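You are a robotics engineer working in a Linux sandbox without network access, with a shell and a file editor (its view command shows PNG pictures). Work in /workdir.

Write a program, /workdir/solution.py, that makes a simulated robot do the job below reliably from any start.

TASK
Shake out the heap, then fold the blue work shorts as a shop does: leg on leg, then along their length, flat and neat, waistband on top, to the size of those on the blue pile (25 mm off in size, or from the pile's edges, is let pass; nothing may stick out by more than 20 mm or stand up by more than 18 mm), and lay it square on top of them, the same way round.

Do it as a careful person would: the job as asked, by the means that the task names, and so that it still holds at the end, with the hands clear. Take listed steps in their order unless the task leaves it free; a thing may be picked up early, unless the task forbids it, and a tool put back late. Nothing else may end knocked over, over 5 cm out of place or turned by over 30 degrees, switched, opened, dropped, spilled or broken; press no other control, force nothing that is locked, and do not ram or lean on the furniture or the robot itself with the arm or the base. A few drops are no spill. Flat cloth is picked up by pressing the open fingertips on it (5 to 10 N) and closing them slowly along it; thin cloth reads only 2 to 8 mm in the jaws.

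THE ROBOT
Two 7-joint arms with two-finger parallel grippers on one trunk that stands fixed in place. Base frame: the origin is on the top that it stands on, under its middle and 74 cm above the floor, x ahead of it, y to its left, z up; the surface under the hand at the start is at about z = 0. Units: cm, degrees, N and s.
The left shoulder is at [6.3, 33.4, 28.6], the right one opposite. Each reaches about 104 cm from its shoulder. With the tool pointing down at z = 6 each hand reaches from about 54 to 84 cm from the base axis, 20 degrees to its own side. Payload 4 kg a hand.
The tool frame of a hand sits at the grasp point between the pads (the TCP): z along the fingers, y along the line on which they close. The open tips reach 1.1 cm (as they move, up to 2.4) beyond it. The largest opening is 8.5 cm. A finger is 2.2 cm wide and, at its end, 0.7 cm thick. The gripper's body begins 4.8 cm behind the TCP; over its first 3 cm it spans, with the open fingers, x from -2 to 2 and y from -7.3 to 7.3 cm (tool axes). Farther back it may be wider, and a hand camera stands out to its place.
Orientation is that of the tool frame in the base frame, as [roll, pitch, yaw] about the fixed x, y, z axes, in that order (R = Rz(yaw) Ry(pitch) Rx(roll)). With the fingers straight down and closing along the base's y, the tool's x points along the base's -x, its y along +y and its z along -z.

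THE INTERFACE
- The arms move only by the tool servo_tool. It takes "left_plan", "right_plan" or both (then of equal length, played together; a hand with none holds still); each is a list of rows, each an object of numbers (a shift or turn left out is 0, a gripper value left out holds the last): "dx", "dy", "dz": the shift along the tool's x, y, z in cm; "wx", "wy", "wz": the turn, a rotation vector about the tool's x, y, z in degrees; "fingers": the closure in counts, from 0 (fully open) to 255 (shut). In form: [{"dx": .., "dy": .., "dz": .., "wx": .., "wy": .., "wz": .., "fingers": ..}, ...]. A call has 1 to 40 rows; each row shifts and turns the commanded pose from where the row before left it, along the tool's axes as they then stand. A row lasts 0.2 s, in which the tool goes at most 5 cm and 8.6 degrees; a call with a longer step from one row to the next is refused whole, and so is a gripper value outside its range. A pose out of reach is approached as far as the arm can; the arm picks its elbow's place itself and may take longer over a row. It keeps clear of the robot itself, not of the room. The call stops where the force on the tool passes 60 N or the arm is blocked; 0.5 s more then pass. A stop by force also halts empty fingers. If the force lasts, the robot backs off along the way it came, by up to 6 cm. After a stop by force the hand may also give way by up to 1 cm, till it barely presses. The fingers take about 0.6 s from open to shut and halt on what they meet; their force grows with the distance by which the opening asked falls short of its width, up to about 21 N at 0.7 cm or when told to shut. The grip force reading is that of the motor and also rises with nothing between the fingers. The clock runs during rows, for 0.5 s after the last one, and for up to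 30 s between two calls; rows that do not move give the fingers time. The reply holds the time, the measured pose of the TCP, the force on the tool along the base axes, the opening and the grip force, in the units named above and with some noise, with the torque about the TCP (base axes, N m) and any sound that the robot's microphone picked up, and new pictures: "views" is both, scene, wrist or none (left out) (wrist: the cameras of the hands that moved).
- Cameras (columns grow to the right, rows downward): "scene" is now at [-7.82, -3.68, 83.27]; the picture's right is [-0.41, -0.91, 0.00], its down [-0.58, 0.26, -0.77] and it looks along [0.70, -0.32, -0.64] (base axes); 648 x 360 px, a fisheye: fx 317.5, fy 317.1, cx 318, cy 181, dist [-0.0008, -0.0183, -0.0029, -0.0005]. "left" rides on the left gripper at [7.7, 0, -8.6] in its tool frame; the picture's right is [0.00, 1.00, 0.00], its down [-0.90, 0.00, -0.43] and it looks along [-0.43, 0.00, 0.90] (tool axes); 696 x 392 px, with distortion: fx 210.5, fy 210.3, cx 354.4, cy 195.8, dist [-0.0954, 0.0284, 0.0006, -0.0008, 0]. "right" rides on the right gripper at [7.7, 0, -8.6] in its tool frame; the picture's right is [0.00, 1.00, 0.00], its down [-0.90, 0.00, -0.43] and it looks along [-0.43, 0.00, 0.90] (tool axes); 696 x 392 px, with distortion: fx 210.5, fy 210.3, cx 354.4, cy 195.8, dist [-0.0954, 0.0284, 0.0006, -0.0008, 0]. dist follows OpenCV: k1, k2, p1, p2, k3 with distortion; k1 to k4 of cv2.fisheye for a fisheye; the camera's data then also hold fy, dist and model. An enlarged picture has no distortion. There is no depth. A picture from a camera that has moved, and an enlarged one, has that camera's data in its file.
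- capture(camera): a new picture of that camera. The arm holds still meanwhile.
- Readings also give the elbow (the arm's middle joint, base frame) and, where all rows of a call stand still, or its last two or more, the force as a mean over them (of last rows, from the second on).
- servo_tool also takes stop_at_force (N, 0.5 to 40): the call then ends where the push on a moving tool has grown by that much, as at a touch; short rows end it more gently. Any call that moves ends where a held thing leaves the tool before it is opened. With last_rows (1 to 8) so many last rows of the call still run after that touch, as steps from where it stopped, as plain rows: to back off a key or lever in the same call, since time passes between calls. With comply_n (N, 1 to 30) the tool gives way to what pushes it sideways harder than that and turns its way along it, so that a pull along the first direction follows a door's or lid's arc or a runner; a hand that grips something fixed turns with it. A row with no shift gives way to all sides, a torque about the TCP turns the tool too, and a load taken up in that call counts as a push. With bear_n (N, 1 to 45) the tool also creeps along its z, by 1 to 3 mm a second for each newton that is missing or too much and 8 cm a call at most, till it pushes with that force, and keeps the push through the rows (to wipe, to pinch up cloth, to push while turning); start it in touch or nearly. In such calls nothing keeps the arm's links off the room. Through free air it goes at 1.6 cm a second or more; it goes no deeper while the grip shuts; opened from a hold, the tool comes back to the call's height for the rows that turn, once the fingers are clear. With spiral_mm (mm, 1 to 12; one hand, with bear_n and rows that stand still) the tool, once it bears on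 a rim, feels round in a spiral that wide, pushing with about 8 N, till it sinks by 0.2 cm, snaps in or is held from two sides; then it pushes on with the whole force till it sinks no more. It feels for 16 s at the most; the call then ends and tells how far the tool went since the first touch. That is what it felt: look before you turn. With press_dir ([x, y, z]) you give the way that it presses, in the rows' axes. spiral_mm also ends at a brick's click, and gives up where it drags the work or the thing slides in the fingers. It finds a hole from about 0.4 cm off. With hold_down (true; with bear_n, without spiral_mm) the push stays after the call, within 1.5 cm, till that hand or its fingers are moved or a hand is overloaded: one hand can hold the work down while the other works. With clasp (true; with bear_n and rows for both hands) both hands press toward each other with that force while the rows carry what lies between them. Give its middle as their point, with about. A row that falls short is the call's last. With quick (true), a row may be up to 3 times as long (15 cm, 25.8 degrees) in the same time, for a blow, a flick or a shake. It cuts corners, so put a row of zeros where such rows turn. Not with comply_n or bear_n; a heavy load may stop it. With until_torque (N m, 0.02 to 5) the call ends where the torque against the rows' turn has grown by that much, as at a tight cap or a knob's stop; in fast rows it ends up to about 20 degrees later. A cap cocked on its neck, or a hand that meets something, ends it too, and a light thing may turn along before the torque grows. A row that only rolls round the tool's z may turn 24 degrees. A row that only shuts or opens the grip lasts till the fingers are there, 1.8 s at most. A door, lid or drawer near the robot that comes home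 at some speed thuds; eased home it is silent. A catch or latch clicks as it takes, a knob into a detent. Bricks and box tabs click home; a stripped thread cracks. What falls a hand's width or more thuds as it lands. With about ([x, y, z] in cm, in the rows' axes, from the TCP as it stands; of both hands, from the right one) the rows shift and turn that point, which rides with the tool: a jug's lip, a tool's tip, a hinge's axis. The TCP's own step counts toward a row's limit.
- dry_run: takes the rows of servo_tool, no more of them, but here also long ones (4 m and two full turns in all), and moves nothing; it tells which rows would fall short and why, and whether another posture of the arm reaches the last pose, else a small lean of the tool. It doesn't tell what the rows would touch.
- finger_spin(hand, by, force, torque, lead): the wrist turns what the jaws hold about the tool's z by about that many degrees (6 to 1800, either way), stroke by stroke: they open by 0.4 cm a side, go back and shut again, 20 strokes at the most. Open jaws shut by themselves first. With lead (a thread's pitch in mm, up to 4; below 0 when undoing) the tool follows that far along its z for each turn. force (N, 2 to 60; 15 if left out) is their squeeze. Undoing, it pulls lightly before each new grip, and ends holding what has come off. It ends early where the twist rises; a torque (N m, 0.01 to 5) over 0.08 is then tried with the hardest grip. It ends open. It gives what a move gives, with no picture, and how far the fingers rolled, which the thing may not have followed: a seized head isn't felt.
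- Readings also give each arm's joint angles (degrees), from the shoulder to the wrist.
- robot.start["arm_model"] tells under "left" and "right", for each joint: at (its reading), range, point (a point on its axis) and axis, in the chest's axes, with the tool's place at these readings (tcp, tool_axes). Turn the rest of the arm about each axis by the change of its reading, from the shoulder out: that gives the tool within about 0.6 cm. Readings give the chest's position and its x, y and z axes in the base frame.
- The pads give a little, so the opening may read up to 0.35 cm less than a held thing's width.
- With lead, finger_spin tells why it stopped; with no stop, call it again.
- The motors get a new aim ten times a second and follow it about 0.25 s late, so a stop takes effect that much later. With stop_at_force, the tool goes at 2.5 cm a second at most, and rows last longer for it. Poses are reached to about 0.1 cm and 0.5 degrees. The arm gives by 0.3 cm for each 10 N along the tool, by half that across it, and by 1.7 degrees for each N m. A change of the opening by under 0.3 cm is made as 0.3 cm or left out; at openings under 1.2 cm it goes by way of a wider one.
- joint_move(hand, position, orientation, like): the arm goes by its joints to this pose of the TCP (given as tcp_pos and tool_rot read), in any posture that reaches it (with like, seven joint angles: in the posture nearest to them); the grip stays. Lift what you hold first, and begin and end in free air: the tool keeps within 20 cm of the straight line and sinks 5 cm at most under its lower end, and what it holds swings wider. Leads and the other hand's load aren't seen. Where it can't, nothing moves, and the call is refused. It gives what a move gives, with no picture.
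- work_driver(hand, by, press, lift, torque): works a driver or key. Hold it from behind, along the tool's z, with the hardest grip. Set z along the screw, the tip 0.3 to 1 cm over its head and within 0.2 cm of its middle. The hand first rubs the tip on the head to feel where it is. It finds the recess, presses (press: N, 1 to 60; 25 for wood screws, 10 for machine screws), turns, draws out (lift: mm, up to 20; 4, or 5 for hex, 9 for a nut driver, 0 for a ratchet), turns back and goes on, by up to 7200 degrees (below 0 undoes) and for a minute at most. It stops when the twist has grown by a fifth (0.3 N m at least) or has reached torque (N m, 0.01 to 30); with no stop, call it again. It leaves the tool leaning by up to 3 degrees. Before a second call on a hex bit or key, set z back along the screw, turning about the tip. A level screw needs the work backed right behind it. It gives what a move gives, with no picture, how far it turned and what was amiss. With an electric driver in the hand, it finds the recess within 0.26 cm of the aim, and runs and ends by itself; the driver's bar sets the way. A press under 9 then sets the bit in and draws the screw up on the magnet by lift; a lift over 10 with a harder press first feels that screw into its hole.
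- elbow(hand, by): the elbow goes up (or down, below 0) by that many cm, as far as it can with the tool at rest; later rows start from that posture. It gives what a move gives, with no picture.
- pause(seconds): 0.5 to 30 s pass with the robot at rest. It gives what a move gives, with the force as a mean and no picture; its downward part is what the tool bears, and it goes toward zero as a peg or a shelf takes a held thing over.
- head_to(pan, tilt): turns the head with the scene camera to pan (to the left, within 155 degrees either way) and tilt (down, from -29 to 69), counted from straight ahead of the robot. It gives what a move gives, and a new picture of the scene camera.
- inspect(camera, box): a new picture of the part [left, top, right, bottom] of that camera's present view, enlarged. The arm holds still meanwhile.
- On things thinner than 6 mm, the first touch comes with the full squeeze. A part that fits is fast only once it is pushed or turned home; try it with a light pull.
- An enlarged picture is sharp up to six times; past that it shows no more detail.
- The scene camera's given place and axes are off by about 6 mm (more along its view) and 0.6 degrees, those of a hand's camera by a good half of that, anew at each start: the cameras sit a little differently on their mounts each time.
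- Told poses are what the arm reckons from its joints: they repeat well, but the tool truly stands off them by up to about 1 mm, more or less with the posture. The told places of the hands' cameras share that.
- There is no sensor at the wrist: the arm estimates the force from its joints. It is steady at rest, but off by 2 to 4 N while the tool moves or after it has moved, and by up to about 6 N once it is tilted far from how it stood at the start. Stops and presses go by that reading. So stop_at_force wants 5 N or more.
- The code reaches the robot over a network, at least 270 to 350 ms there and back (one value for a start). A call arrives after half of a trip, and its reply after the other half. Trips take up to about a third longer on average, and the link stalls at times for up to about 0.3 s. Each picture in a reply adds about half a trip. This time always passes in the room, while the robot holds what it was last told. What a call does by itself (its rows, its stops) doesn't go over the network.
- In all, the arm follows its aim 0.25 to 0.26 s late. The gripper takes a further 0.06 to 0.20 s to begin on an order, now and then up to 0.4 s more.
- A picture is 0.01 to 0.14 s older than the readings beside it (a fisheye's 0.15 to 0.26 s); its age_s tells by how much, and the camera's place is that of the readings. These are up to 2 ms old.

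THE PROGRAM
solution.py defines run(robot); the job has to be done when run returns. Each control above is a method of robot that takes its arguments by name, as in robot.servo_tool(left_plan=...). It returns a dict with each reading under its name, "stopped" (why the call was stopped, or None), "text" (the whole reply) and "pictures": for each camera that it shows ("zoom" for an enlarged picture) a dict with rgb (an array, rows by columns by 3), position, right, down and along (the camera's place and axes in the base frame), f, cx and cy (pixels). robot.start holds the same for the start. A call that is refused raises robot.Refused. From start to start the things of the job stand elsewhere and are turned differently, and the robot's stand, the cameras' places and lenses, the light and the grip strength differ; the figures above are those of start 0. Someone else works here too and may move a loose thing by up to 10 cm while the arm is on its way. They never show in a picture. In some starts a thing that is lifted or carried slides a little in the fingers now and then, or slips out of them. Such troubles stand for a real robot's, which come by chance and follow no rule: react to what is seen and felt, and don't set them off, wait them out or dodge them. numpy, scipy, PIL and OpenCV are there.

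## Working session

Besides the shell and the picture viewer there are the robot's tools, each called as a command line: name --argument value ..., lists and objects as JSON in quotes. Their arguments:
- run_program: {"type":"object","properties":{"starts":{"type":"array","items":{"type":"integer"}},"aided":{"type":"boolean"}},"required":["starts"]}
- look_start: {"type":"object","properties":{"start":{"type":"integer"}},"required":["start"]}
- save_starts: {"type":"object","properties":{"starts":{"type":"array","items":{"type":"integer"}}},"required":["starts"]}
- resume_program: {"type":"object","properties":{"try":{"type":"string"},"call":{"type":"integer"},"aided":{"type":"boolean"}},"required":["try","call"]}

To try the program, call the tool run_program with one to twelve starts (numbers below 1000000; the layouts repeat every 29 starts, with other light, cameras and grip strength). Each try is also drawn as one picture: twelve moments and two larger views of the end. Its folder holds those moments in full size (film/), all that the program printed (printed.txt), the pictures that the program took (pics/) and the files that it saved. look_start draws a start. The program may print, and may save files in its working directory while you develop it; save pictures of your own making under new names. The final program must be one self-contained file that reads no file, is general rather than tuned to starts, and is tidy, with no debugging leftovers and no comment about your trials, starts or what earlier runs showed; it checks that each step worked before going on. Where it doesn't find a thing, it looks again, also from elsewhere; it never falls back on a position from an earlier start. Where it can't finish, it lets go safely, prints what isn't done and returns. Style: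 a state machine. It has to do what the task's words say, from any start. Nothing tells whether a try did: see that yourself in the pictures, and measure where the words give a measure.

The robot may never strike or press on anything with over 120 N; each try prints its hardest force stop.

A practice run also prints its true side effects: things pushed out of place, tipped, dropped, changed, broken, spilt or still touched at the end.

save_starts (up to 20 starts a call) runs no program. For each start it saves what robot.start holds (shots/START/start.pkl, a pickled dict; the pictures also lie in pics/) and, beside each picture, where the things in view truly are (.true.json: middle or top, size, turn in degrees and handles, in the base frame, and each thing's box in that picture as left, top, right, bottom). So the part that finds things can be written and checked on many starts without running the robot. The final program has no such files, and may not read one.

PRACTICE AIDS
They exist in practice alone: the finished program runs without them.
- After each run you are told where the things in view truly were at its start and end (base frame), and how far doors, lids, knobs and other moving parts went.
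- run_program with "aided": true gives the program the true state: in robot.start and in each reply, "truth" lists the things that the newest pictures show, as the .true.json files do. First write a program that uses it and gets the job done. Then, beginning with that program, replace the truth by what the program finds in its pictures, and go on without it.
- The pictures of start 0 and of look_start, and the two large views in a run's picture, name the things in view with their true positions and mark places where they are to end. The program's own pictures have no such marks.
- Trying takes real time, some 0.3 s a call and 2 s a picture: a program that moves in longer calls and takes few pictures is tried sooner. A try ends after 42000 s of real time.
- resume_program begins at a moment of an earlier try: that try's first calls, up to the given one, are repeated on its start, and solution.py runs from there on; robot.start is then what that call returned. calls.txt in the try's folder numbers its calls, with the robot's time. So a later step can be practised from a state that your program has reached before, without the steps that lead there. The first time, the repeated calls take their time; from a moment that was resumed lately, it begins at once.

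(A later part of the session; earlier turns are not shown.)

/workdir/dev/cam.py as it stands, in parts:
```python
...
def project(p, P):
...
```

View /workdir/dev/td.png

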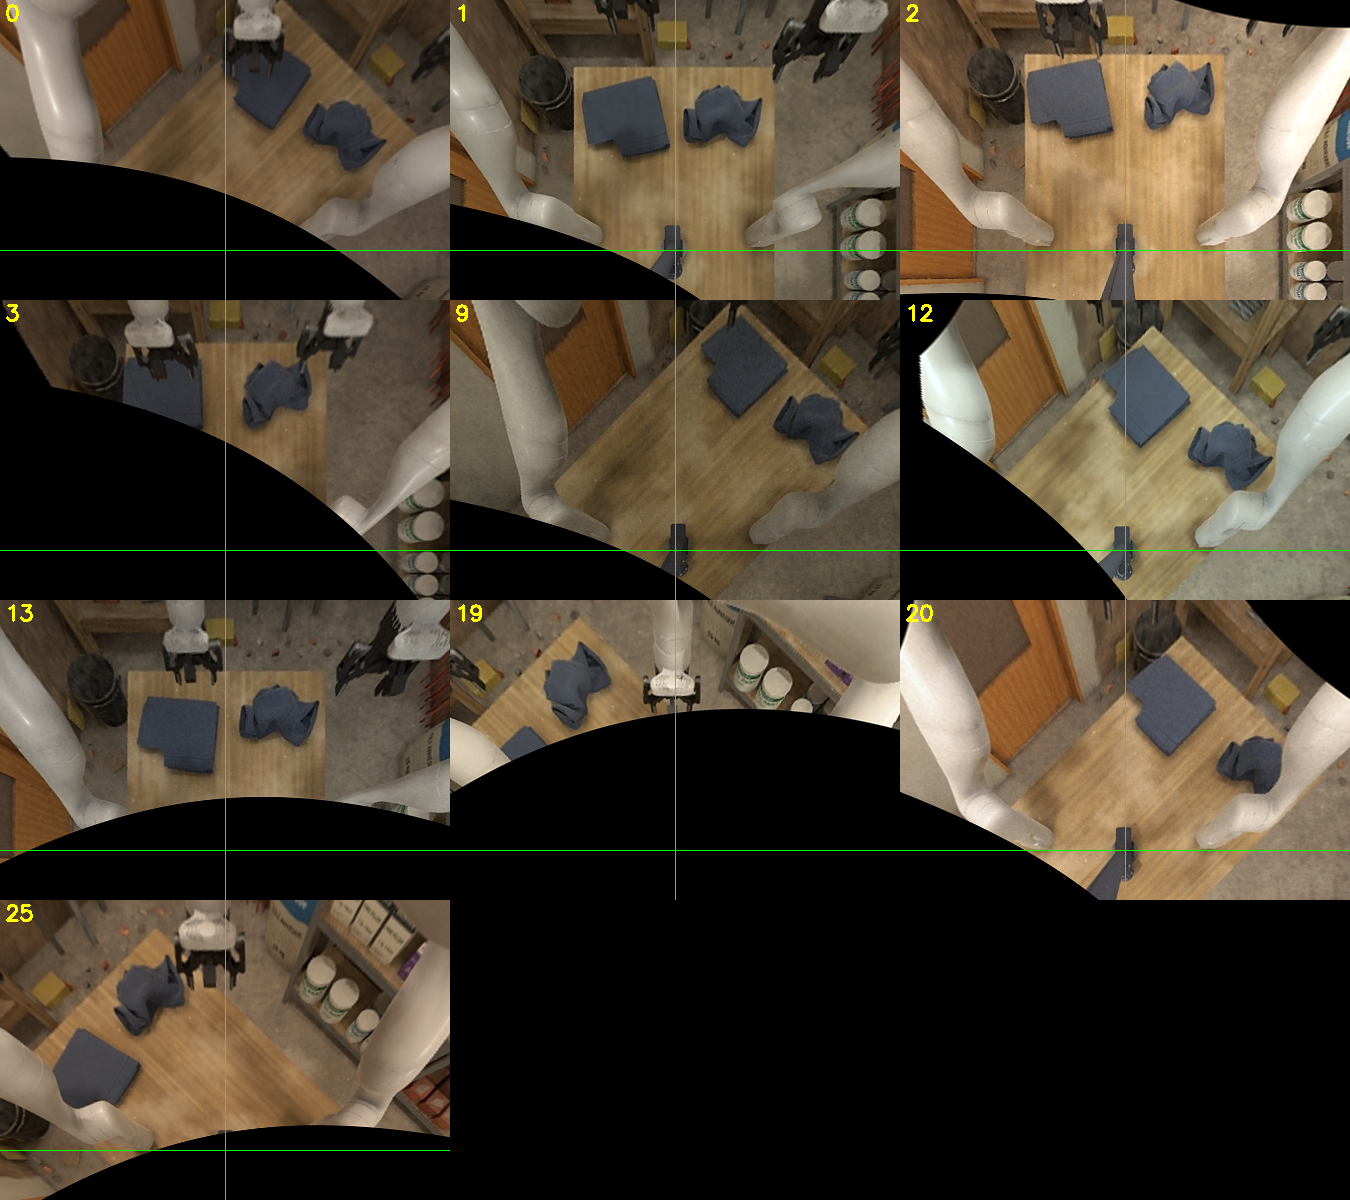

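```bash
cd /workdir; cat > dev/lib0.py <<'E'
import numpy as np, cv2, pickle, os, time
from scipy.spatial.transform import Rotation as Rot
HANDS=('left','right')
def down(yaw=0.0, lean=0.0, side=0.0):
    """Fingers down; yaw 0 closes along y, camera toward the robot. lean>0 points the fingers ahead."""
    return Rot.from_euler('z',yaw,degrees=True).as_matrix()@Rot.from_euler('y',-lean,degrees=True).as_matrix()@Rot.from_euler('x',side,degrees=True).as_matrix()@np.diag([-1.,1,-1])
class Bot:
    def __init__(s,robot):
        s.r=robot; s.last=robot.start; s.pics=[]; s.n=0
    def take(s,rep):
        s.n+=1
        if 'left_tcp_pos' in rep: s.last=rep
        return rep
    def pos(s,h): return np.array(s.last[h+'_tcp_pos'],float)
    def rot(s,h): return Rot.from_euler('xyz',s.last[h+'_tool_rot'],degrees=True).as_matrix()
    def force(s,h): return np.array(s.last[h+'_ft_force'],float)
    def rows(s,h,poses,fingers=None):
        p,R=s.pos(h),s.rot(h); out=[]
        for i,(q,Q) in enumerate(poses):
            d=R.T@(q-p); w=Rot.from_matrix(R.T@Q).as_rotvec(degrees=True)
            row=dict(zip(('dx','dy','dz','wx','wy','wz'),map(float,np.r_[d,w])))
            if fingers is not None: row['fingers']=int(fingers if np.isscalar(fingers) else fingers[i])
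            out.append(row); p,R=q,Q
        return out
    def move(s,goals,step=4.0,turn=8.0,fingers=None,**kw):
        """goals: {hand:[(pos,R),...]} way points, equal count."""
        cur={h:(s.pos(h),s.rot(h)) for h in goals}
        goals={h:(g if isinstance(g,list) else [g]) for h,g in goals.items()}
        path={h:[] for h in goals}
        for k in range(len(next(iter(goals.values())))):
            n=1; seg={}
            for h in goals:
                q,Q=goals[h][k]; q=cur[h][0] if q is None else np.array(q,float); Q=cur[h][1] if Q is None else Q
                w=Rot.from_matrix(cur[h][1].T@Q).as_rotvec()
                n=max(n,int(np.ceil(np.linalg.norm(q-cur[h][0])/step)),int(np.ceil(np.degrees(np.linalg.norm(w))/turn)))
                seg[h]=(q,Q,w)
            for h,(q,Q,w) in seg.items():
                p,R=cur[h]
                path[h]+=[(p+(q-p)*t,R@Rot.from_rotvec(w*t).as_matrix()) for t in np.arange(1,n+1)/n]
                cur[h]=(q,Q)
        N=len(next(iter(path.values())))
        for a in range(0,N,40):
            rep=s.take(s.r.servo_tool(**{h+'_plan':s.rows(h,path[h][a:a+40],fingers) for h in path},**kw))
            if rep['stopped']: print('STOP',rep['stopped']); break
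        for h in goals:
            e=np.linalg.norm(s.pos(h)-cur[h][0])
            if e>0.5 and not rep['stopped']: print('short',h,cur[h][0].round(1),s.pos(h))
        return rep
    def grip(s,hands,f,n=1,**kw):
        hands=[hands] if isinstance(hands,str) else hands
        fs=[f]*n if np.isscalar(f) else f
        return s.take(s.r.servo_tool(**{h+'_plan':[{'fingers':int(x)} for x in fs] for h in hands},**kw))
    def shot(s,c): return s.take(s.r.capture(camera=c))['pictures'][c]
    def zoom(s,c,box): return s.take(s.r.inspect(camera=c,box=[int(b) for b in box]))['pictures']['zoom']
    def head(s,pan,tilt): return s.take(s.r.head_to(pan=pan,tilt=tilt))['pictures']['scene']
    def say(s,tag):
        L=s.last
        print(tag,'n',s.n,'t',L['time'],*[f"| {h[0]} {L[h+'_tcp_pos']} F{L[h+'_ft_force']} w{L[h+'_width']} g{L[h+'_grip_force']}" for h in HANDS])
E
cat > dev/e1.py <<'E'
def run(robot):
    b=Bot(robot); print(os.getcwd(), os.listdir('.'))
    t=time.time()
    rep=b.move({'left':((30,45,35),down()),'right':((30,-45,35),down())}); print(rep['text'])
    p=b.head(0,55)
    rep=robot.inspect(camera='scene',box=[180,40,468,200]); print(rep['text']); print({k:(v if k!='rgb' else v.shape) for k,v in rep['pictures']['zoom'].items()})
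    b.move({'left':((50,20,22),down(0,-25)),'right':((50,-18,24),down(0,-25))},views='wrist'); b.say('a')
    z=b.zoom('left',[180,0,530,280]); print(z['rgb'].shape,z['f'])
    z=b.zoom('right',[180,0,530,280])
    b.move({'left':((42,14,12),down(0,0)),'right':((46,-18,16),down(0,0))},views='wrist'); b.say('a')
    z=b.zoom('left',[180,0,530,280])
    z=b.zoom('right',[180,0,530,280])
    print(time.time()-t)
E
cat dev/lib0.py dev/e1.py > solution.py
```

```text
(no output)
```

run_program --starts '[1]' --aided true

```text
start 1: the program ran to its end; ended at 16 s after 9 calls; force stops 0; side effects: none; picture: runs/004_start1/film.png
truly, at the start (base frame, cm): blue work shorts middle [51.6, -17.5, 3.2], its own corners (two of the hem, then the upper outer ends) [[47.2, -13.1, 0.1], [48.0, -24.2, 0.1], [45.5, -25.6, 2.6], [43.0, -12.3, 0.5]], the middle of its top edge [49.8, -25.9, 4.5], 20% lying open; folded blue work shorts middle [50.1, 20.1, 2.4], turned 105.0 degrees; folded blue work shorts middle [52.0, 19.7, 0.8], turned 102.0 degrees
truly, at the end (base frame, cm): blue work shorts middle [51.6, -17.5, 3.2], its own corners (two of the hem, then the upper outer ends) [[47.2, -13.1, 0.1], [48.0, -24.2, 0.1], [45.5, -25.6, 2.6], [43.0, -12.3, 0.5]], the middle of its top edge [49.8, -25.9, 4.5], 20% lying open; folded blue work shorts middle [50.1, 20.1, 2.4], turned 105.0 degrees; folded blue work shorts middle [52.0, 19.7, 0.8], turned 102.0 degrees
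/workdir/runs/004_start1 ['.link', 'solution.py', 'printed.txt', 'pics']
time: 4.5
left_tcp_pos: [30.0, 45.02, 35.04]
left_tool_rot: [-179.9, 0.2, -179.9]
left_ft_force: [0.0, -1.7, -1.7]
left_wrist_torque: [0.28, -0.04, -0.04]
left_width: 8.53
left_grip_force: 0.1
left_joint angles: [-101.0, 33.6, -116.0, 102.6, 29.8, 93.0, 162.4]
left_elbow: [0.2, 55.11, 64.02]
right_tcp_pos: [29.98, -45.0, 35.06]
right_tool_rot: [179.8, 0.0, 180.0]
right_ft_force: [0.8, -0.9, 1.2]
right_wrist_torque: [0.3, 0.01, -0.14]
right_width: 8.53
right_grip_force: 0.1
right_joint angles: [88.9, -47.6, 51.8, 105.2, 36.9, 105.2, 143.0]
right_elbow: [6.18, -63.69, 57.3]
left joints allow a turn about the tool's z of: [40.0, -360.0]
right joints allow a turn about the tool's z of: [360.0, -40.0]
chest position: [0.02, -0.02, 28.59]
chest axes: [[1.0, 0.0001, 0.0], [-0.0001, 1.0, 0.0], [0.0, 0.0, 1.0]]
head pan, tilt: [-31.3, 60.9]
1.93 times; it has an f, cx and cy of its own
{'position': array([-8.460e+00,  1.000e-02,  8.106e+01]), 'right': array([ 0.001, -1.   ,  0.   ]), 'down': array([-8.196e-01, -8.000e-04, -5.729e-01]), 'along': array([ 5.729e-01,  6.000e-04, -8.196e-01]), 'f': 612.5, 'cx': 308.0, 'cy': 464.0, 'age_s': 0.239, 'rgb': (648, 648, 3)}
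a n 3 t 10.5 | l [50.02, 19.97, 22.06] F[-1.2, -1.0, -0.7] w8.53 g0.1 | r [50.02, -18.02, 24.06] F[0.7, -1.2, -1.7] w8.53 g0.0
(390, 696, 3) 269.8
a n 6 t 14.4 | l [42.0, 14.05, 11.93] F[-0.6, 0.2, 0.3] w8.53 g0.1 | r [45.96, -18.05, 15.96] F[1.3, -0.8, 2.4] w8.53 g0.1
15.848299503326416
```

```bash
cd /workdir; ls runs/004_start1 runs/004_start1/*/; cat runs/004_start1/calls.txt
```

```text
runs/004_start1:
calls.txt
film
film.png
pics
printed.txt
solution.py

runs/004_start1/film/:
00_0s.png
01_0s.png
02_6s.png
03_6s.png
04_6s.png
05_6s.png
06_12s.png
07_12s.png
08_12s.png
09_12s.png
10_16s.png
11_16s.png

runs/004_start1/pics/:
000_left.json
000_left.png
000_right.json
000_right.png
000_scene.json
000_scene.png
002_scene.json
002_scene.png
003_zoom.json
003_zoom.png
004_left.json
004_left.png
004_right.json
004_right.png
005_zoom.json
005_zoom.png
006_zoom.json
006_zoom.png
008_left.json
008_left.png
008_right.json
008_right.png
009_zoom.json
009_zoom.png
010_zoom.json
010_zoom.png
1 4.5 s servo_tool
2 6.2 s head_to
3 6.8 s inspect
4 10.5 s servo_tool
5 11.2 s inspect
6 11.8 s inspect
7 14.4 s servo_tool
8 15.1 s inspect
9 15.7 s inspect
```

View /workdir/runs/004_start1/film.png

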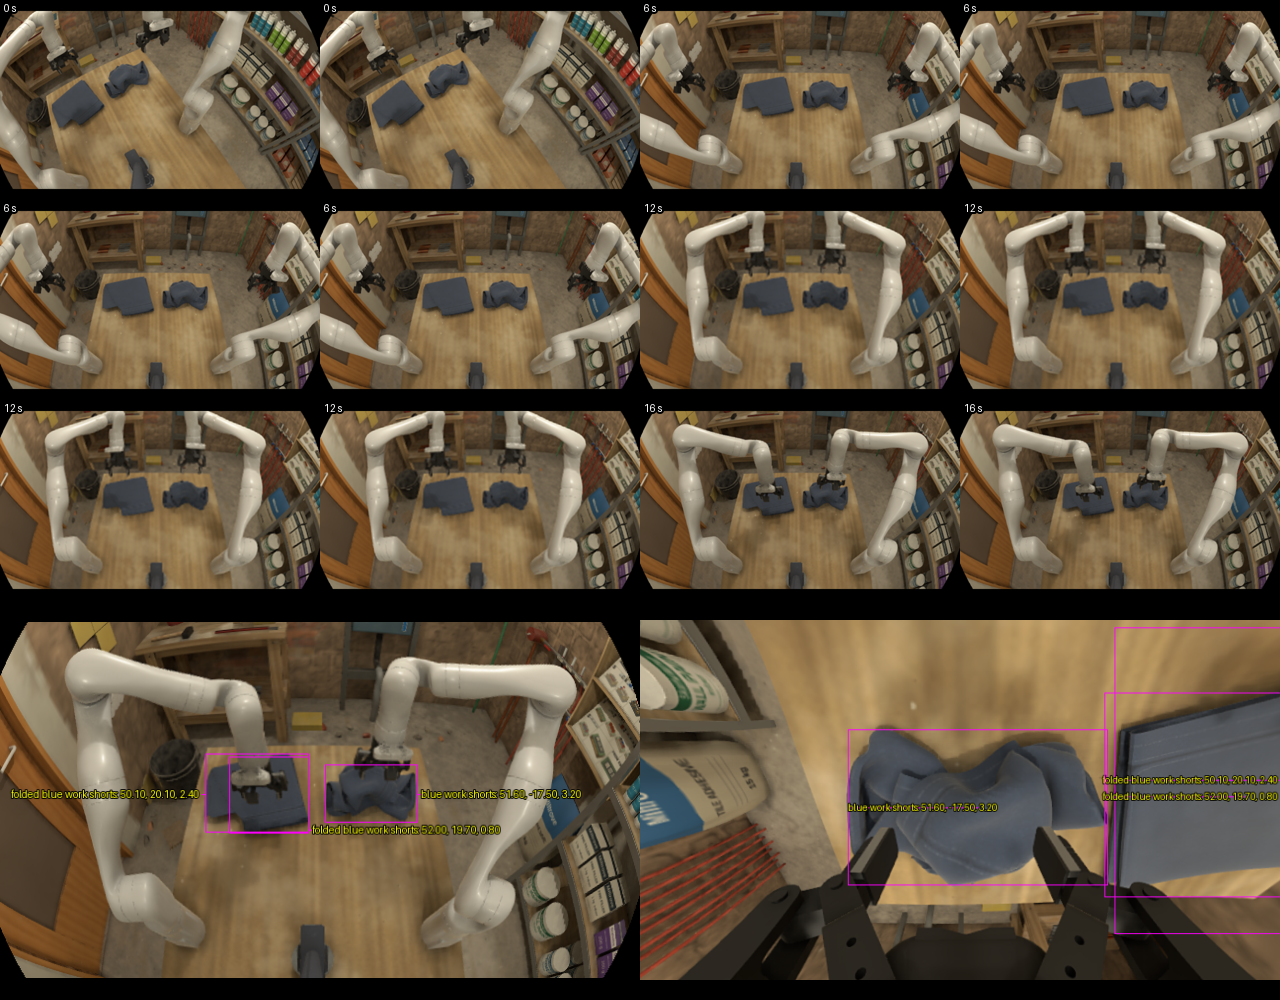

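```bash
cd /workdir; cat > dev/mont.py <<'E'
import sys,cv2,numpy as np
def mont(ims,cols,h=None):
    H=h or max(i.shape[0] for i in ims)
    ims=[cv2.resize(i,(int(i.shape[1]*H/i.shape[0]),H),interpolation=cv2.INTER_AREA if i.shape[0]>H else cv2.INTER_CUBIC) for i in ims]
    rows=[np.hstack(ims[i:i+cols]) for i in range(0,len(ims),cols)]
    W=max(r.shape[1] for r in rows)
    return np.vstack([np.pad(r,((0,2),(0,W-r.shape[1]),(0,0))) for r in rows])
if __name__=='__main__':
    cols=int(sys.argv[1]); h=int(sys.argv[2]); ims=[]
    for f in sys.argv[3:]:
        i=cv2.imread(f); cv2.putText(i,f.split('/')[-1][:-4],(3,14),0,0.5,(0,255,255),1); ims.append(i)
    cv2.imwrite('/workdir/dev/m.png',mont(ims,cols,h))
E
cd runs/004_start1/pics; python3 ../../../dev/mont.py 2 450 003_zoom.png 004_left.png 005_zoom.png 006_zoom.png 009_zoom.png 010_zoom.png; cat 005_zoom.json
```

```text
{"position": [46.62, 19.97, 33.1], "right": [0.0003, 1.0, 0.0003], "down": [1.0, -0.0003, 0.0066], "along": [0.0066, 0.0003, -1.0], "f": 269.8, "cx": 346.2, "cy": 273.7, "age_s": 0.037}
```

View /workdir/dev/m.png

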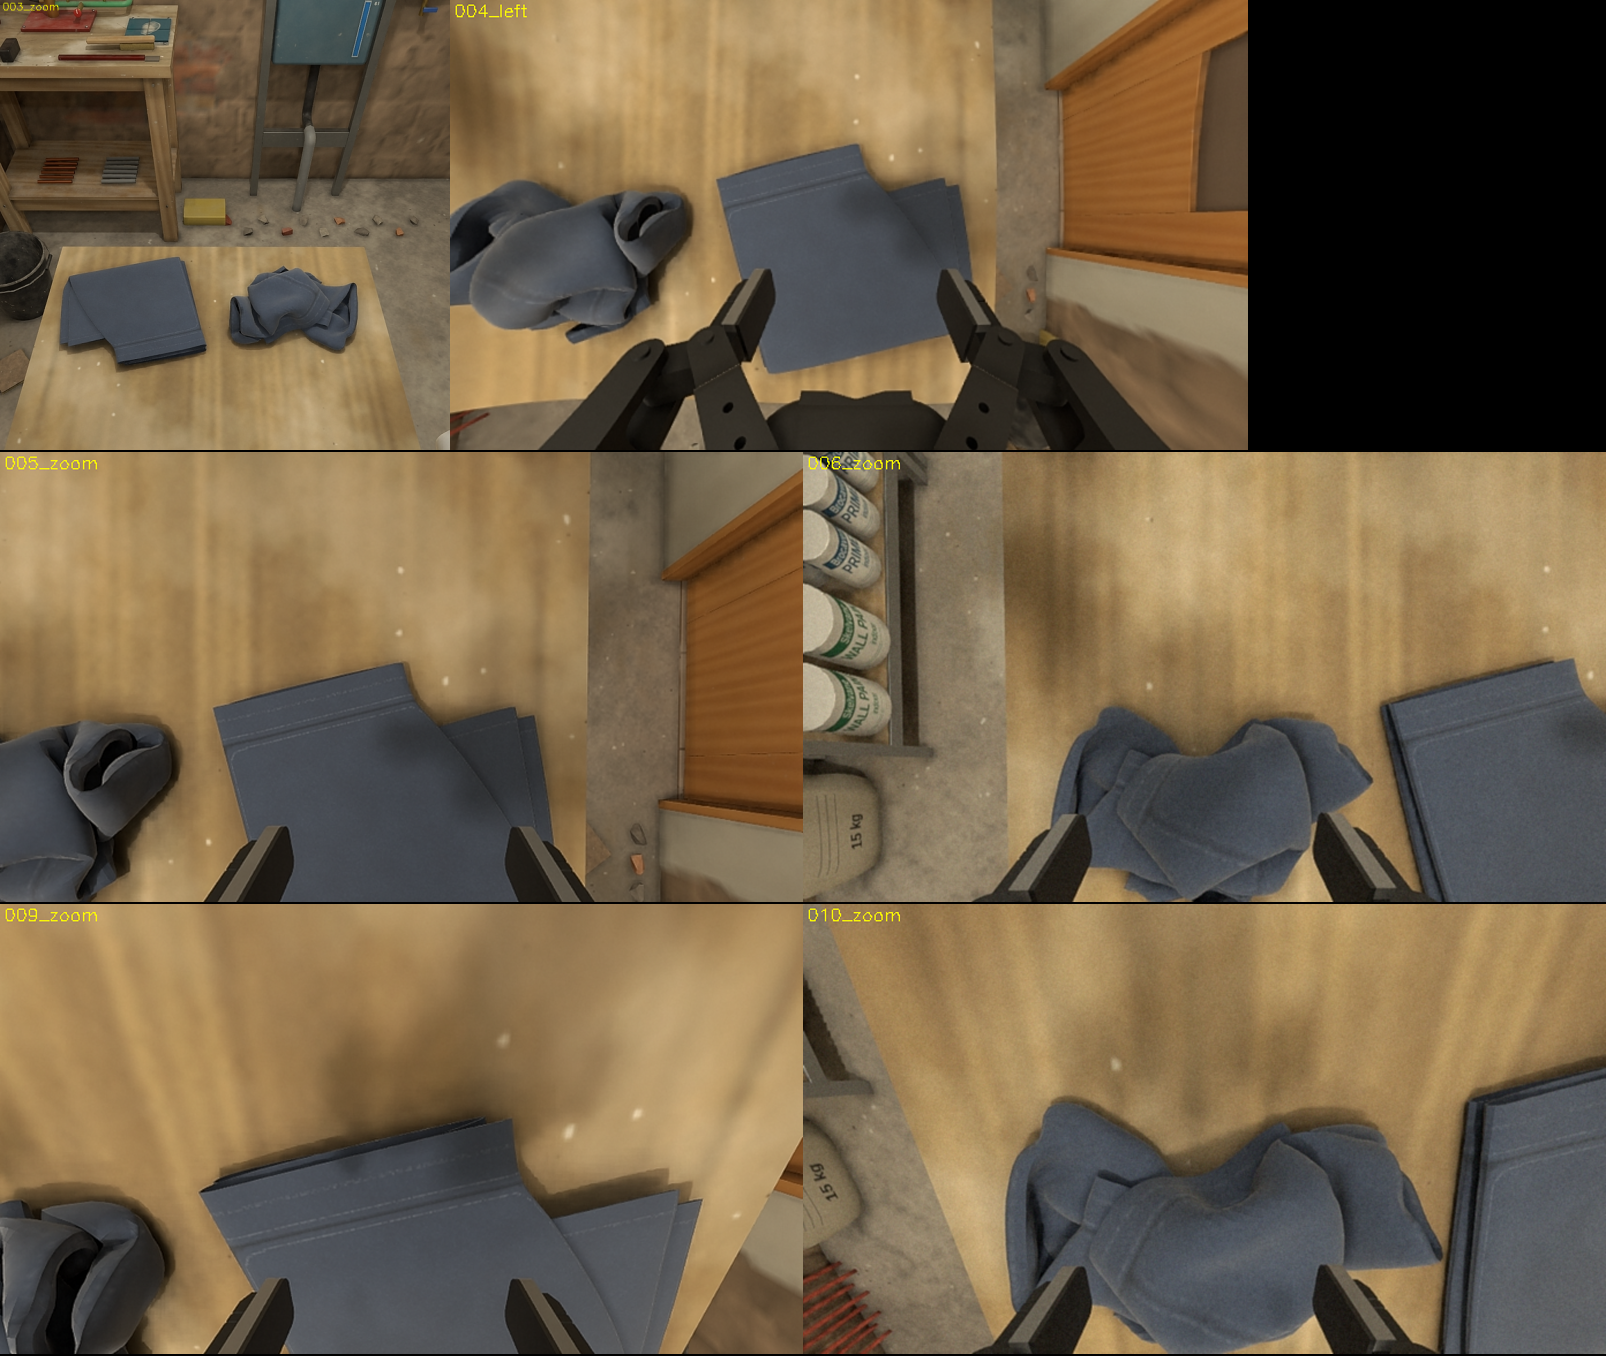

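```bash
cd /workdir; cat > dev/e1.py <<'E'
def zoom_at(b,cam,pic,P,half):
    from cam import project
    uv,_=project(pic,np.array(P,float)); 
    return b.zoom(cam,[uv[0]-half,uv[1]-half*0.56 if cam!='scene' else uv[1]-half,uv[0]+half,uv[1]+half*0.56 if cam!='scene' else uv[1]+half])
def run(robot):
    import sys; sys.path.insert(0,'/workdir/dev')
    b=Bot(robot)
    rep=b.move({'left':((30,45,35),down()),'right':((30,-45,35),down())})
    p=b.head(0,55)
    zoom_at(b,'scene',p,(50,20,3),55)
    zoom_at(b,'scene',p,(51,-17,3),50)
    rep=b.move({'left':((62,20,28),down(0,-25)),'right':((62,-18,28),down(0,-25))},views='wrist'); b.say('a')
    zoom_at(b,'left',rep['pictures']['left'],(50,20,3),170)
    zoom_at(b,'right',rep['pictures']['right'],(51,-17,3),130)
    t=time.time()
    for h,y in (('left',1),('right',-1)):
      for P in [(15,0,2),(20,0,2),(25,0,2),(30,0,2),(20,20*y,2),(20,-20*y,2),(30,-20*y,2),(40,-35*y,2),(60,-30*y,2),(80,0,2),(75,-15*y,2),(50,0,60),(50,0,70),(50,20*y,70),(40,20*y,60),(15,35*y,2),(25,35*y,2)]:
        rows=b.rows(h,[(np.array(P,float),down())])
        r=robot.dry_run(**{h+'_plan':rows}); print(h,P,r['text'][:300])
E
cat dev/lib0.py dev/e1.py > solution.py
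```

```text
(no output)
```

run_program --starts '[1]'

```text
start 1: the program ran to its end; ended at 28 s after 41 calls; force stops 0; side effects: none; picture: runs/005_start1/film.png
truly, at the start (base frame, cm): blue work shorts middle [51.6, -17.5, 3.2], its own corners (two of the hem, then the upper outer ends) [[47.2, -13.1, 0.1], [48.0, -24.2, 0.1], [45.5, -25.6, 2.6], [43.0, -12.3, 0.5]], the middle of its top edge [49.8, -25.9, 4.5], 20% lying open; folded blue work shorts middle [50.1, 20.1, 2.4], turned 105.0 degrees; folded blue work shorts middle [52.0, 19.7, 0.8], turned 102.0 degrees
truly, at the end (base frame, cm): blue work shorts middle [51.6, -17.5, 3.2], its own corners (two of the hem, then the upper outer ends) [[47.2, -13.1, 0.1], [48.0, -24.2, 0.1], [45.5, -25.6, 2.6], [43.0, -12.3, 0.5]], the middle of its top edge [49.8, -25.9, 4.5], 20% lying open; folded blue work shorts middle [50.1, 20.1, 2.4], turned 105.0 degrees; folded blue work shorts middle [52.0, 19.7, 0.8], turned 102.0 degrees
 (1 is at the shoulder); short by 33.7 cm and 12.0 degrees; another posture of the arm reaches the last pose)
right (40, 35, 2) right hand would fall short: row 1 (row 1: joint 1 at its end (1 is at the shoulder); short by 52.5 cm and 18.0 degrees; no clear posture reaches the last pose from here; it does with the tool turned by [30.0, 0.0, 0.0] degrees about the base axes)
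right (60, 30, 2) right hand would fall short: row 1 (row 1: joint 1, 6 at its end (1 is at the shoulder); short by 51.1 cm and 19.0 degrees; no clear posture reaches the last pose from here; it does with the tool turned by [21.0, -21.0, 0.0] degrees about the base axes)
right (80, 0, 2) right hand would fall short: row 1 (row 1: joint 1, 6 at its end (1 is at the shoulder); short by 36.7 cm and 19.0 degrees; no clear posture reaches the last pose from here; it does with the tool turned by [21.0, -21.0, 0.0] degrees about the base axes)
right (75, 15, 2) right hand would fall short: row 1 (row 1: joint 1, 6 at its end (1 is at the shoulder); short by 45.0 cm and 19.0 degrees; no clear posture reaches the last pose from here)
right (50, 0, 60) right hand would fall short: row 1 (row 1: joint 1, 6 at its end (1 is at the shoulder); short by 36.4 cm and 20.0 degrees; no clear posture reaches the last pose from here)
right (50, 0, 70) right hand would fall short: row 1 (row 1: joint 1, 6 at its end (1 is at the shoulder); short by 46.0 cm and 20.0 degrees; no clear posture reaches the last pose from here)
right (50, -20, 70) right hand would fall short: row 1 (row 1: joint 1, 6 at its end (1 is at the shoulder); short by 39.6 cm and 20.0 degrees; no clear posture reaches the last pose from here)
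right (40, -20, 60) right hand would fall short: row 1 (row 1: joint 1, 6 at its end (1 is at the shoulder); short by 16.9 cm and 10.0 degrees; no clear posture reaches the last pose from here; it does with the tool turned by [11.0, -11.0, 0.0] degrees about the base axes)
right (15, -35, 2) right hand would fall short: row 1 (row 1: joint 4 at its end (1 is at the shoulder); short by 12.9 cm and 5.0 degrees; no clear posture reaches the last pose from here; it does with the tool turned by [21.0, 21.0, 0.0] degrees about the base axes)
right (25, -35, 2) right hand would fall short: row 1 (row 1: joint 4 at its end (1 is at the shoulder); short by 4.8 cm and 2.0 degrees; no clear posture reaches the last pose from here; it does with the tool turned by [-11.0, 11.0, 0.0] degrees about the base axes)
```

```bash
cd /workdir; cut -c1-260 runs/005_start1/printed.txt | head -28; cd runs/005_start1/pics; ls; python3 ../../../dev/mont.py 2 560 003_zoom.png 004_zoom.png 006_zoom.png 007_zoom.png
```

```text
short left [62. 20. 28.] [58.26 22.93 28.79]
short right [ 62. -18.  28.] [ 57.52 -21.72  28.83]
a n 5 t 13.4 | l [58.26, 22.93, 28.79] F[-2.4, -2.0, -0.8] w8.53 g0.0 | r [57.52, -21.72, 28.83] F[-0.4, -2.2, 0.2] w8.53 g0.1
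left (15, 0, 2) every row is in reach
left (20, 0, 2) every row is in reach
left (25, 0, 2) every row is in reach
left (30, 0, 2) every row is in reach
left (20, 20, 2) left hand would fall short: row 1 (row 1: joint 4 at its end (1 is at the shoulder); short by 4.6 cm and 2.0 degrees; no clear posture reaches the last pose from here; it does with the tool turned by [0.0, 15.0, 0.0] degrees about the base axe
left (20, -20, 2) every row is in reach
left (30, -20, 2) every row is in reach
left (40, -35, 2) left hand would fall short: row 1 (row 1: the arm would meet the other arm; short by 18.5 cm and 6.0 degrees; no clear posture reaches the last pose from here; it does with the tool turned by [-11.0, -11.0, 0.0] degrees about the base axes)
left (60, -30, 2) left hand would fall short: row 1 (row 1: the arm would meet the other arm; short by 21.5 cm and 7.0 degrees; no clear posture reaches the last pose from here; it does with the tool turned by [-21.0, -21.0, 0.0] degrees about the base axes)
left (80, 0, 2) left hand would fall short: row 1 (row 1: joint 4, 6 at its end (1 is at the shoulder); short by 23.8 cm and 12.0 degrees; no clear posture reaches the last pose from here; it does with the tool turned by [0.0, -30.0, 0.0] degrees about the bas
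left (75, -15, 2) left hand would fall short: row 1 (row 1: joint 4, 6 at its end (1 is at the shoulder); short by 28.6 cm and 13.0 degrees; no clear posture reaches the last pose from here)
left (50, 0, 60) left hand would fall short: row 1 (row 1: joint 6 at its end (1 is at the shoulder); short by 35.8 cm and 19.0 degrees; no clear posture reaches the last pose from here)
left (50, 0, 70) left hand would fall short: row 1 (row 1: joint 6 at its end (1 is at the shoulder); short by 46.3 cm and 21.0 degrees; no clear posture reaches the last pose from here)
left (50, 20, 70) left hand would fall short: row 1 (row 1: joint 6 at its end (1 is at the shoulder); short by 40.0 cm and 21.0 degrees; no clear posture reaches the last pose from here)
left (40, 20, 60) left hand would fall short: row 1 (row 1: joint 6 at its end (1 is at the shoulder); short by 16.9 cm and 9.0 degrees; no clear posture reaches the last pose from here; it does with the tool turned by [0.0, -15.0, 0.0] degrees about the base 
left (15, 35, 2) left hand would fall short: row 1 (row 1: joint 4 at its end (1 is at the shoulder); short by 11.8 cm and 5.0 degrees; no clear posture reaches the last pose from here; it does with the tool turned by [-21.0, 21.0, 0.0] degrees about the base 
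left (25, 35, 2) left hand would fall short: row 1 (row 1: joint 4 at its end (1 is at the shoulder); short by 3.7 cm and 2.0 degrees; no clear posture reaches the last pose from here; it does with the tool turned by [-11.0, 11.0, 0.0] degrees about the base a
right (15, 0, 2) right hand would fall short: row 1 (row 1: joint 1 at its end (1 is at the shoulder); short by 16.6 cm and 7.0 degrees; another posture of the arm reaches the last pose)
right (20, 0, 2) right hand would fall short: row 1 (row 1: joint 1 at its end (1 is at the shoulder); short by 13.9 cm and 6.0 degrees; another posture of the arm reaches the last pose)
right (25, 0, 2) right hand would fall short: row 1 (row 1: joint 1 at its end (1 is at the shoulder); short by 11.6 cm and 5.0 degrees; another posture of the arm reaches the last pose)
right (30, 0, 2) right hand would fall short: row 1 (row 1: joint 1 at its end (1 is at the shoulder); short by 9.4 cm and 4.0 degrees; another posture of the arm reaches the last pose)
right (20, -20, 2) right hand would fall short: row 1 (row 1: joint 1, 4 at its end (1 is at the shoulder); short by 5.6 cm and 3.0 degrees; no clear posture reaches the last pose from here; it does with the tool turned by [-15.0, 0.0, 0.0] degrees about the b
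right (20, 20, 2) right hand would fall short: row 1 (row 1: joint 1 at its end (1 is at the shoulder); short by 35.2 cm and 12.0 degrees; another posture of the arm reaches the last pose)
right (30, 20, 2) right hand would fall short: row 1 (row 1: joint 1 at its end (1 is at the shoulder); short by 33.7 cm and 12.0 degrees; another posture of the arm reaches the last pose)
right (40, 35, 2) right hand would fall short: row 1 (row 1: joint 1 at its end (1 is at the shoulder); short by 52.5 cm and 18.0 degrees; no clear posture reaches the last pose from here; it does with the tool turned by [30.0, 0.0, 0.0] degrees about the base
000_left.json
000_left.png
000_right.json
000_right.png
000_scene.json
000_scene.png
003_scene.json
003_scene.png
004_zoom.json
004_zoom.png
005_zoom.json
005_zoom.png
006_left.json
006_left.png
006_right.json
006_right.png
008_zoom.json
008_zoom.png
009_zoom.json
009_zoom.png[ WARN:0@0.014] global loadsave.cpp:275 findDecoder imread_('003_zoom.png'): can't open/read file: check file path/integrity
[ WARN:0@0.031] global loadsave.cpp:275 findDecoder imread_('006_zoom.png'): can't open/read file: check file path/integrity
[ WARN:0@0.031] global loadsave.cpp:275 findDecoder imread_('007_zoom.png'): can't open/read file: check file path/integrity
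Traceback (most recent call last):
  File "/workdir/runs/005_start1/pics/../../../dev/mont.py", line 12, in <module>
    cv2.imwrite('/workdir/dev/m.png',mont(ims,cols,h))
                                     ~~~~^^^^^^^^^^^^
  File "/workdir/runs/005_start1/pics/../../../dev/mont.py", line 4, in mont
    ims=[cv2.resize(i,(int(i.shape[1]*H/i.shape[0]),H),interpolation=cv2.INTER_AREA if i.shape[0]>H else cv2.INTER_CUBIC) for i in ims]
                           ^^^^^^^
AttributeError: 'NoneType' object has no attribute 'shape'
```

View /workdir/dev/m.png

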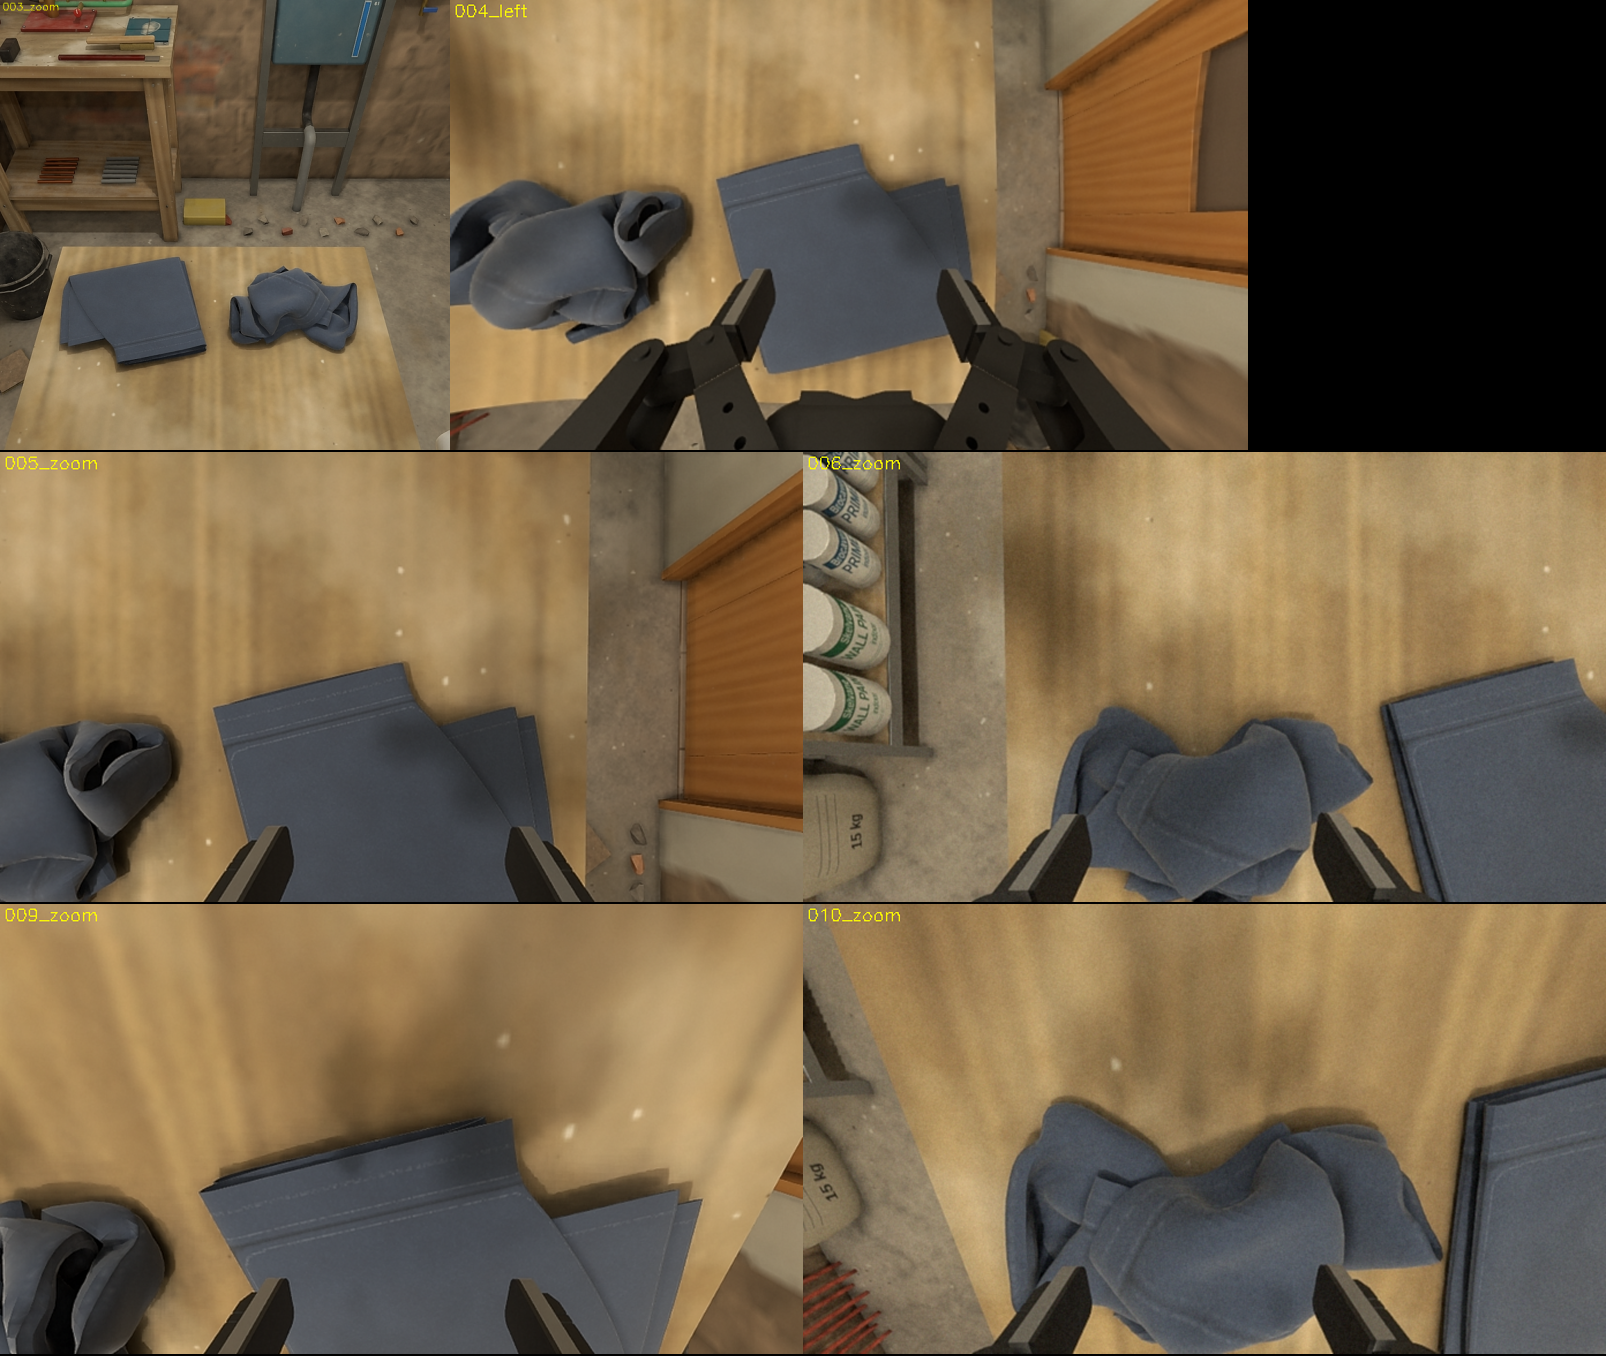

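```bash
cd /workdir/runs/005_start1/pics; python3 ../../../dev/mont.py 2 520 004_zoom.png 008_zoom.png 005_zoom.png 009_zoom.png
```

```text
(no output)
```

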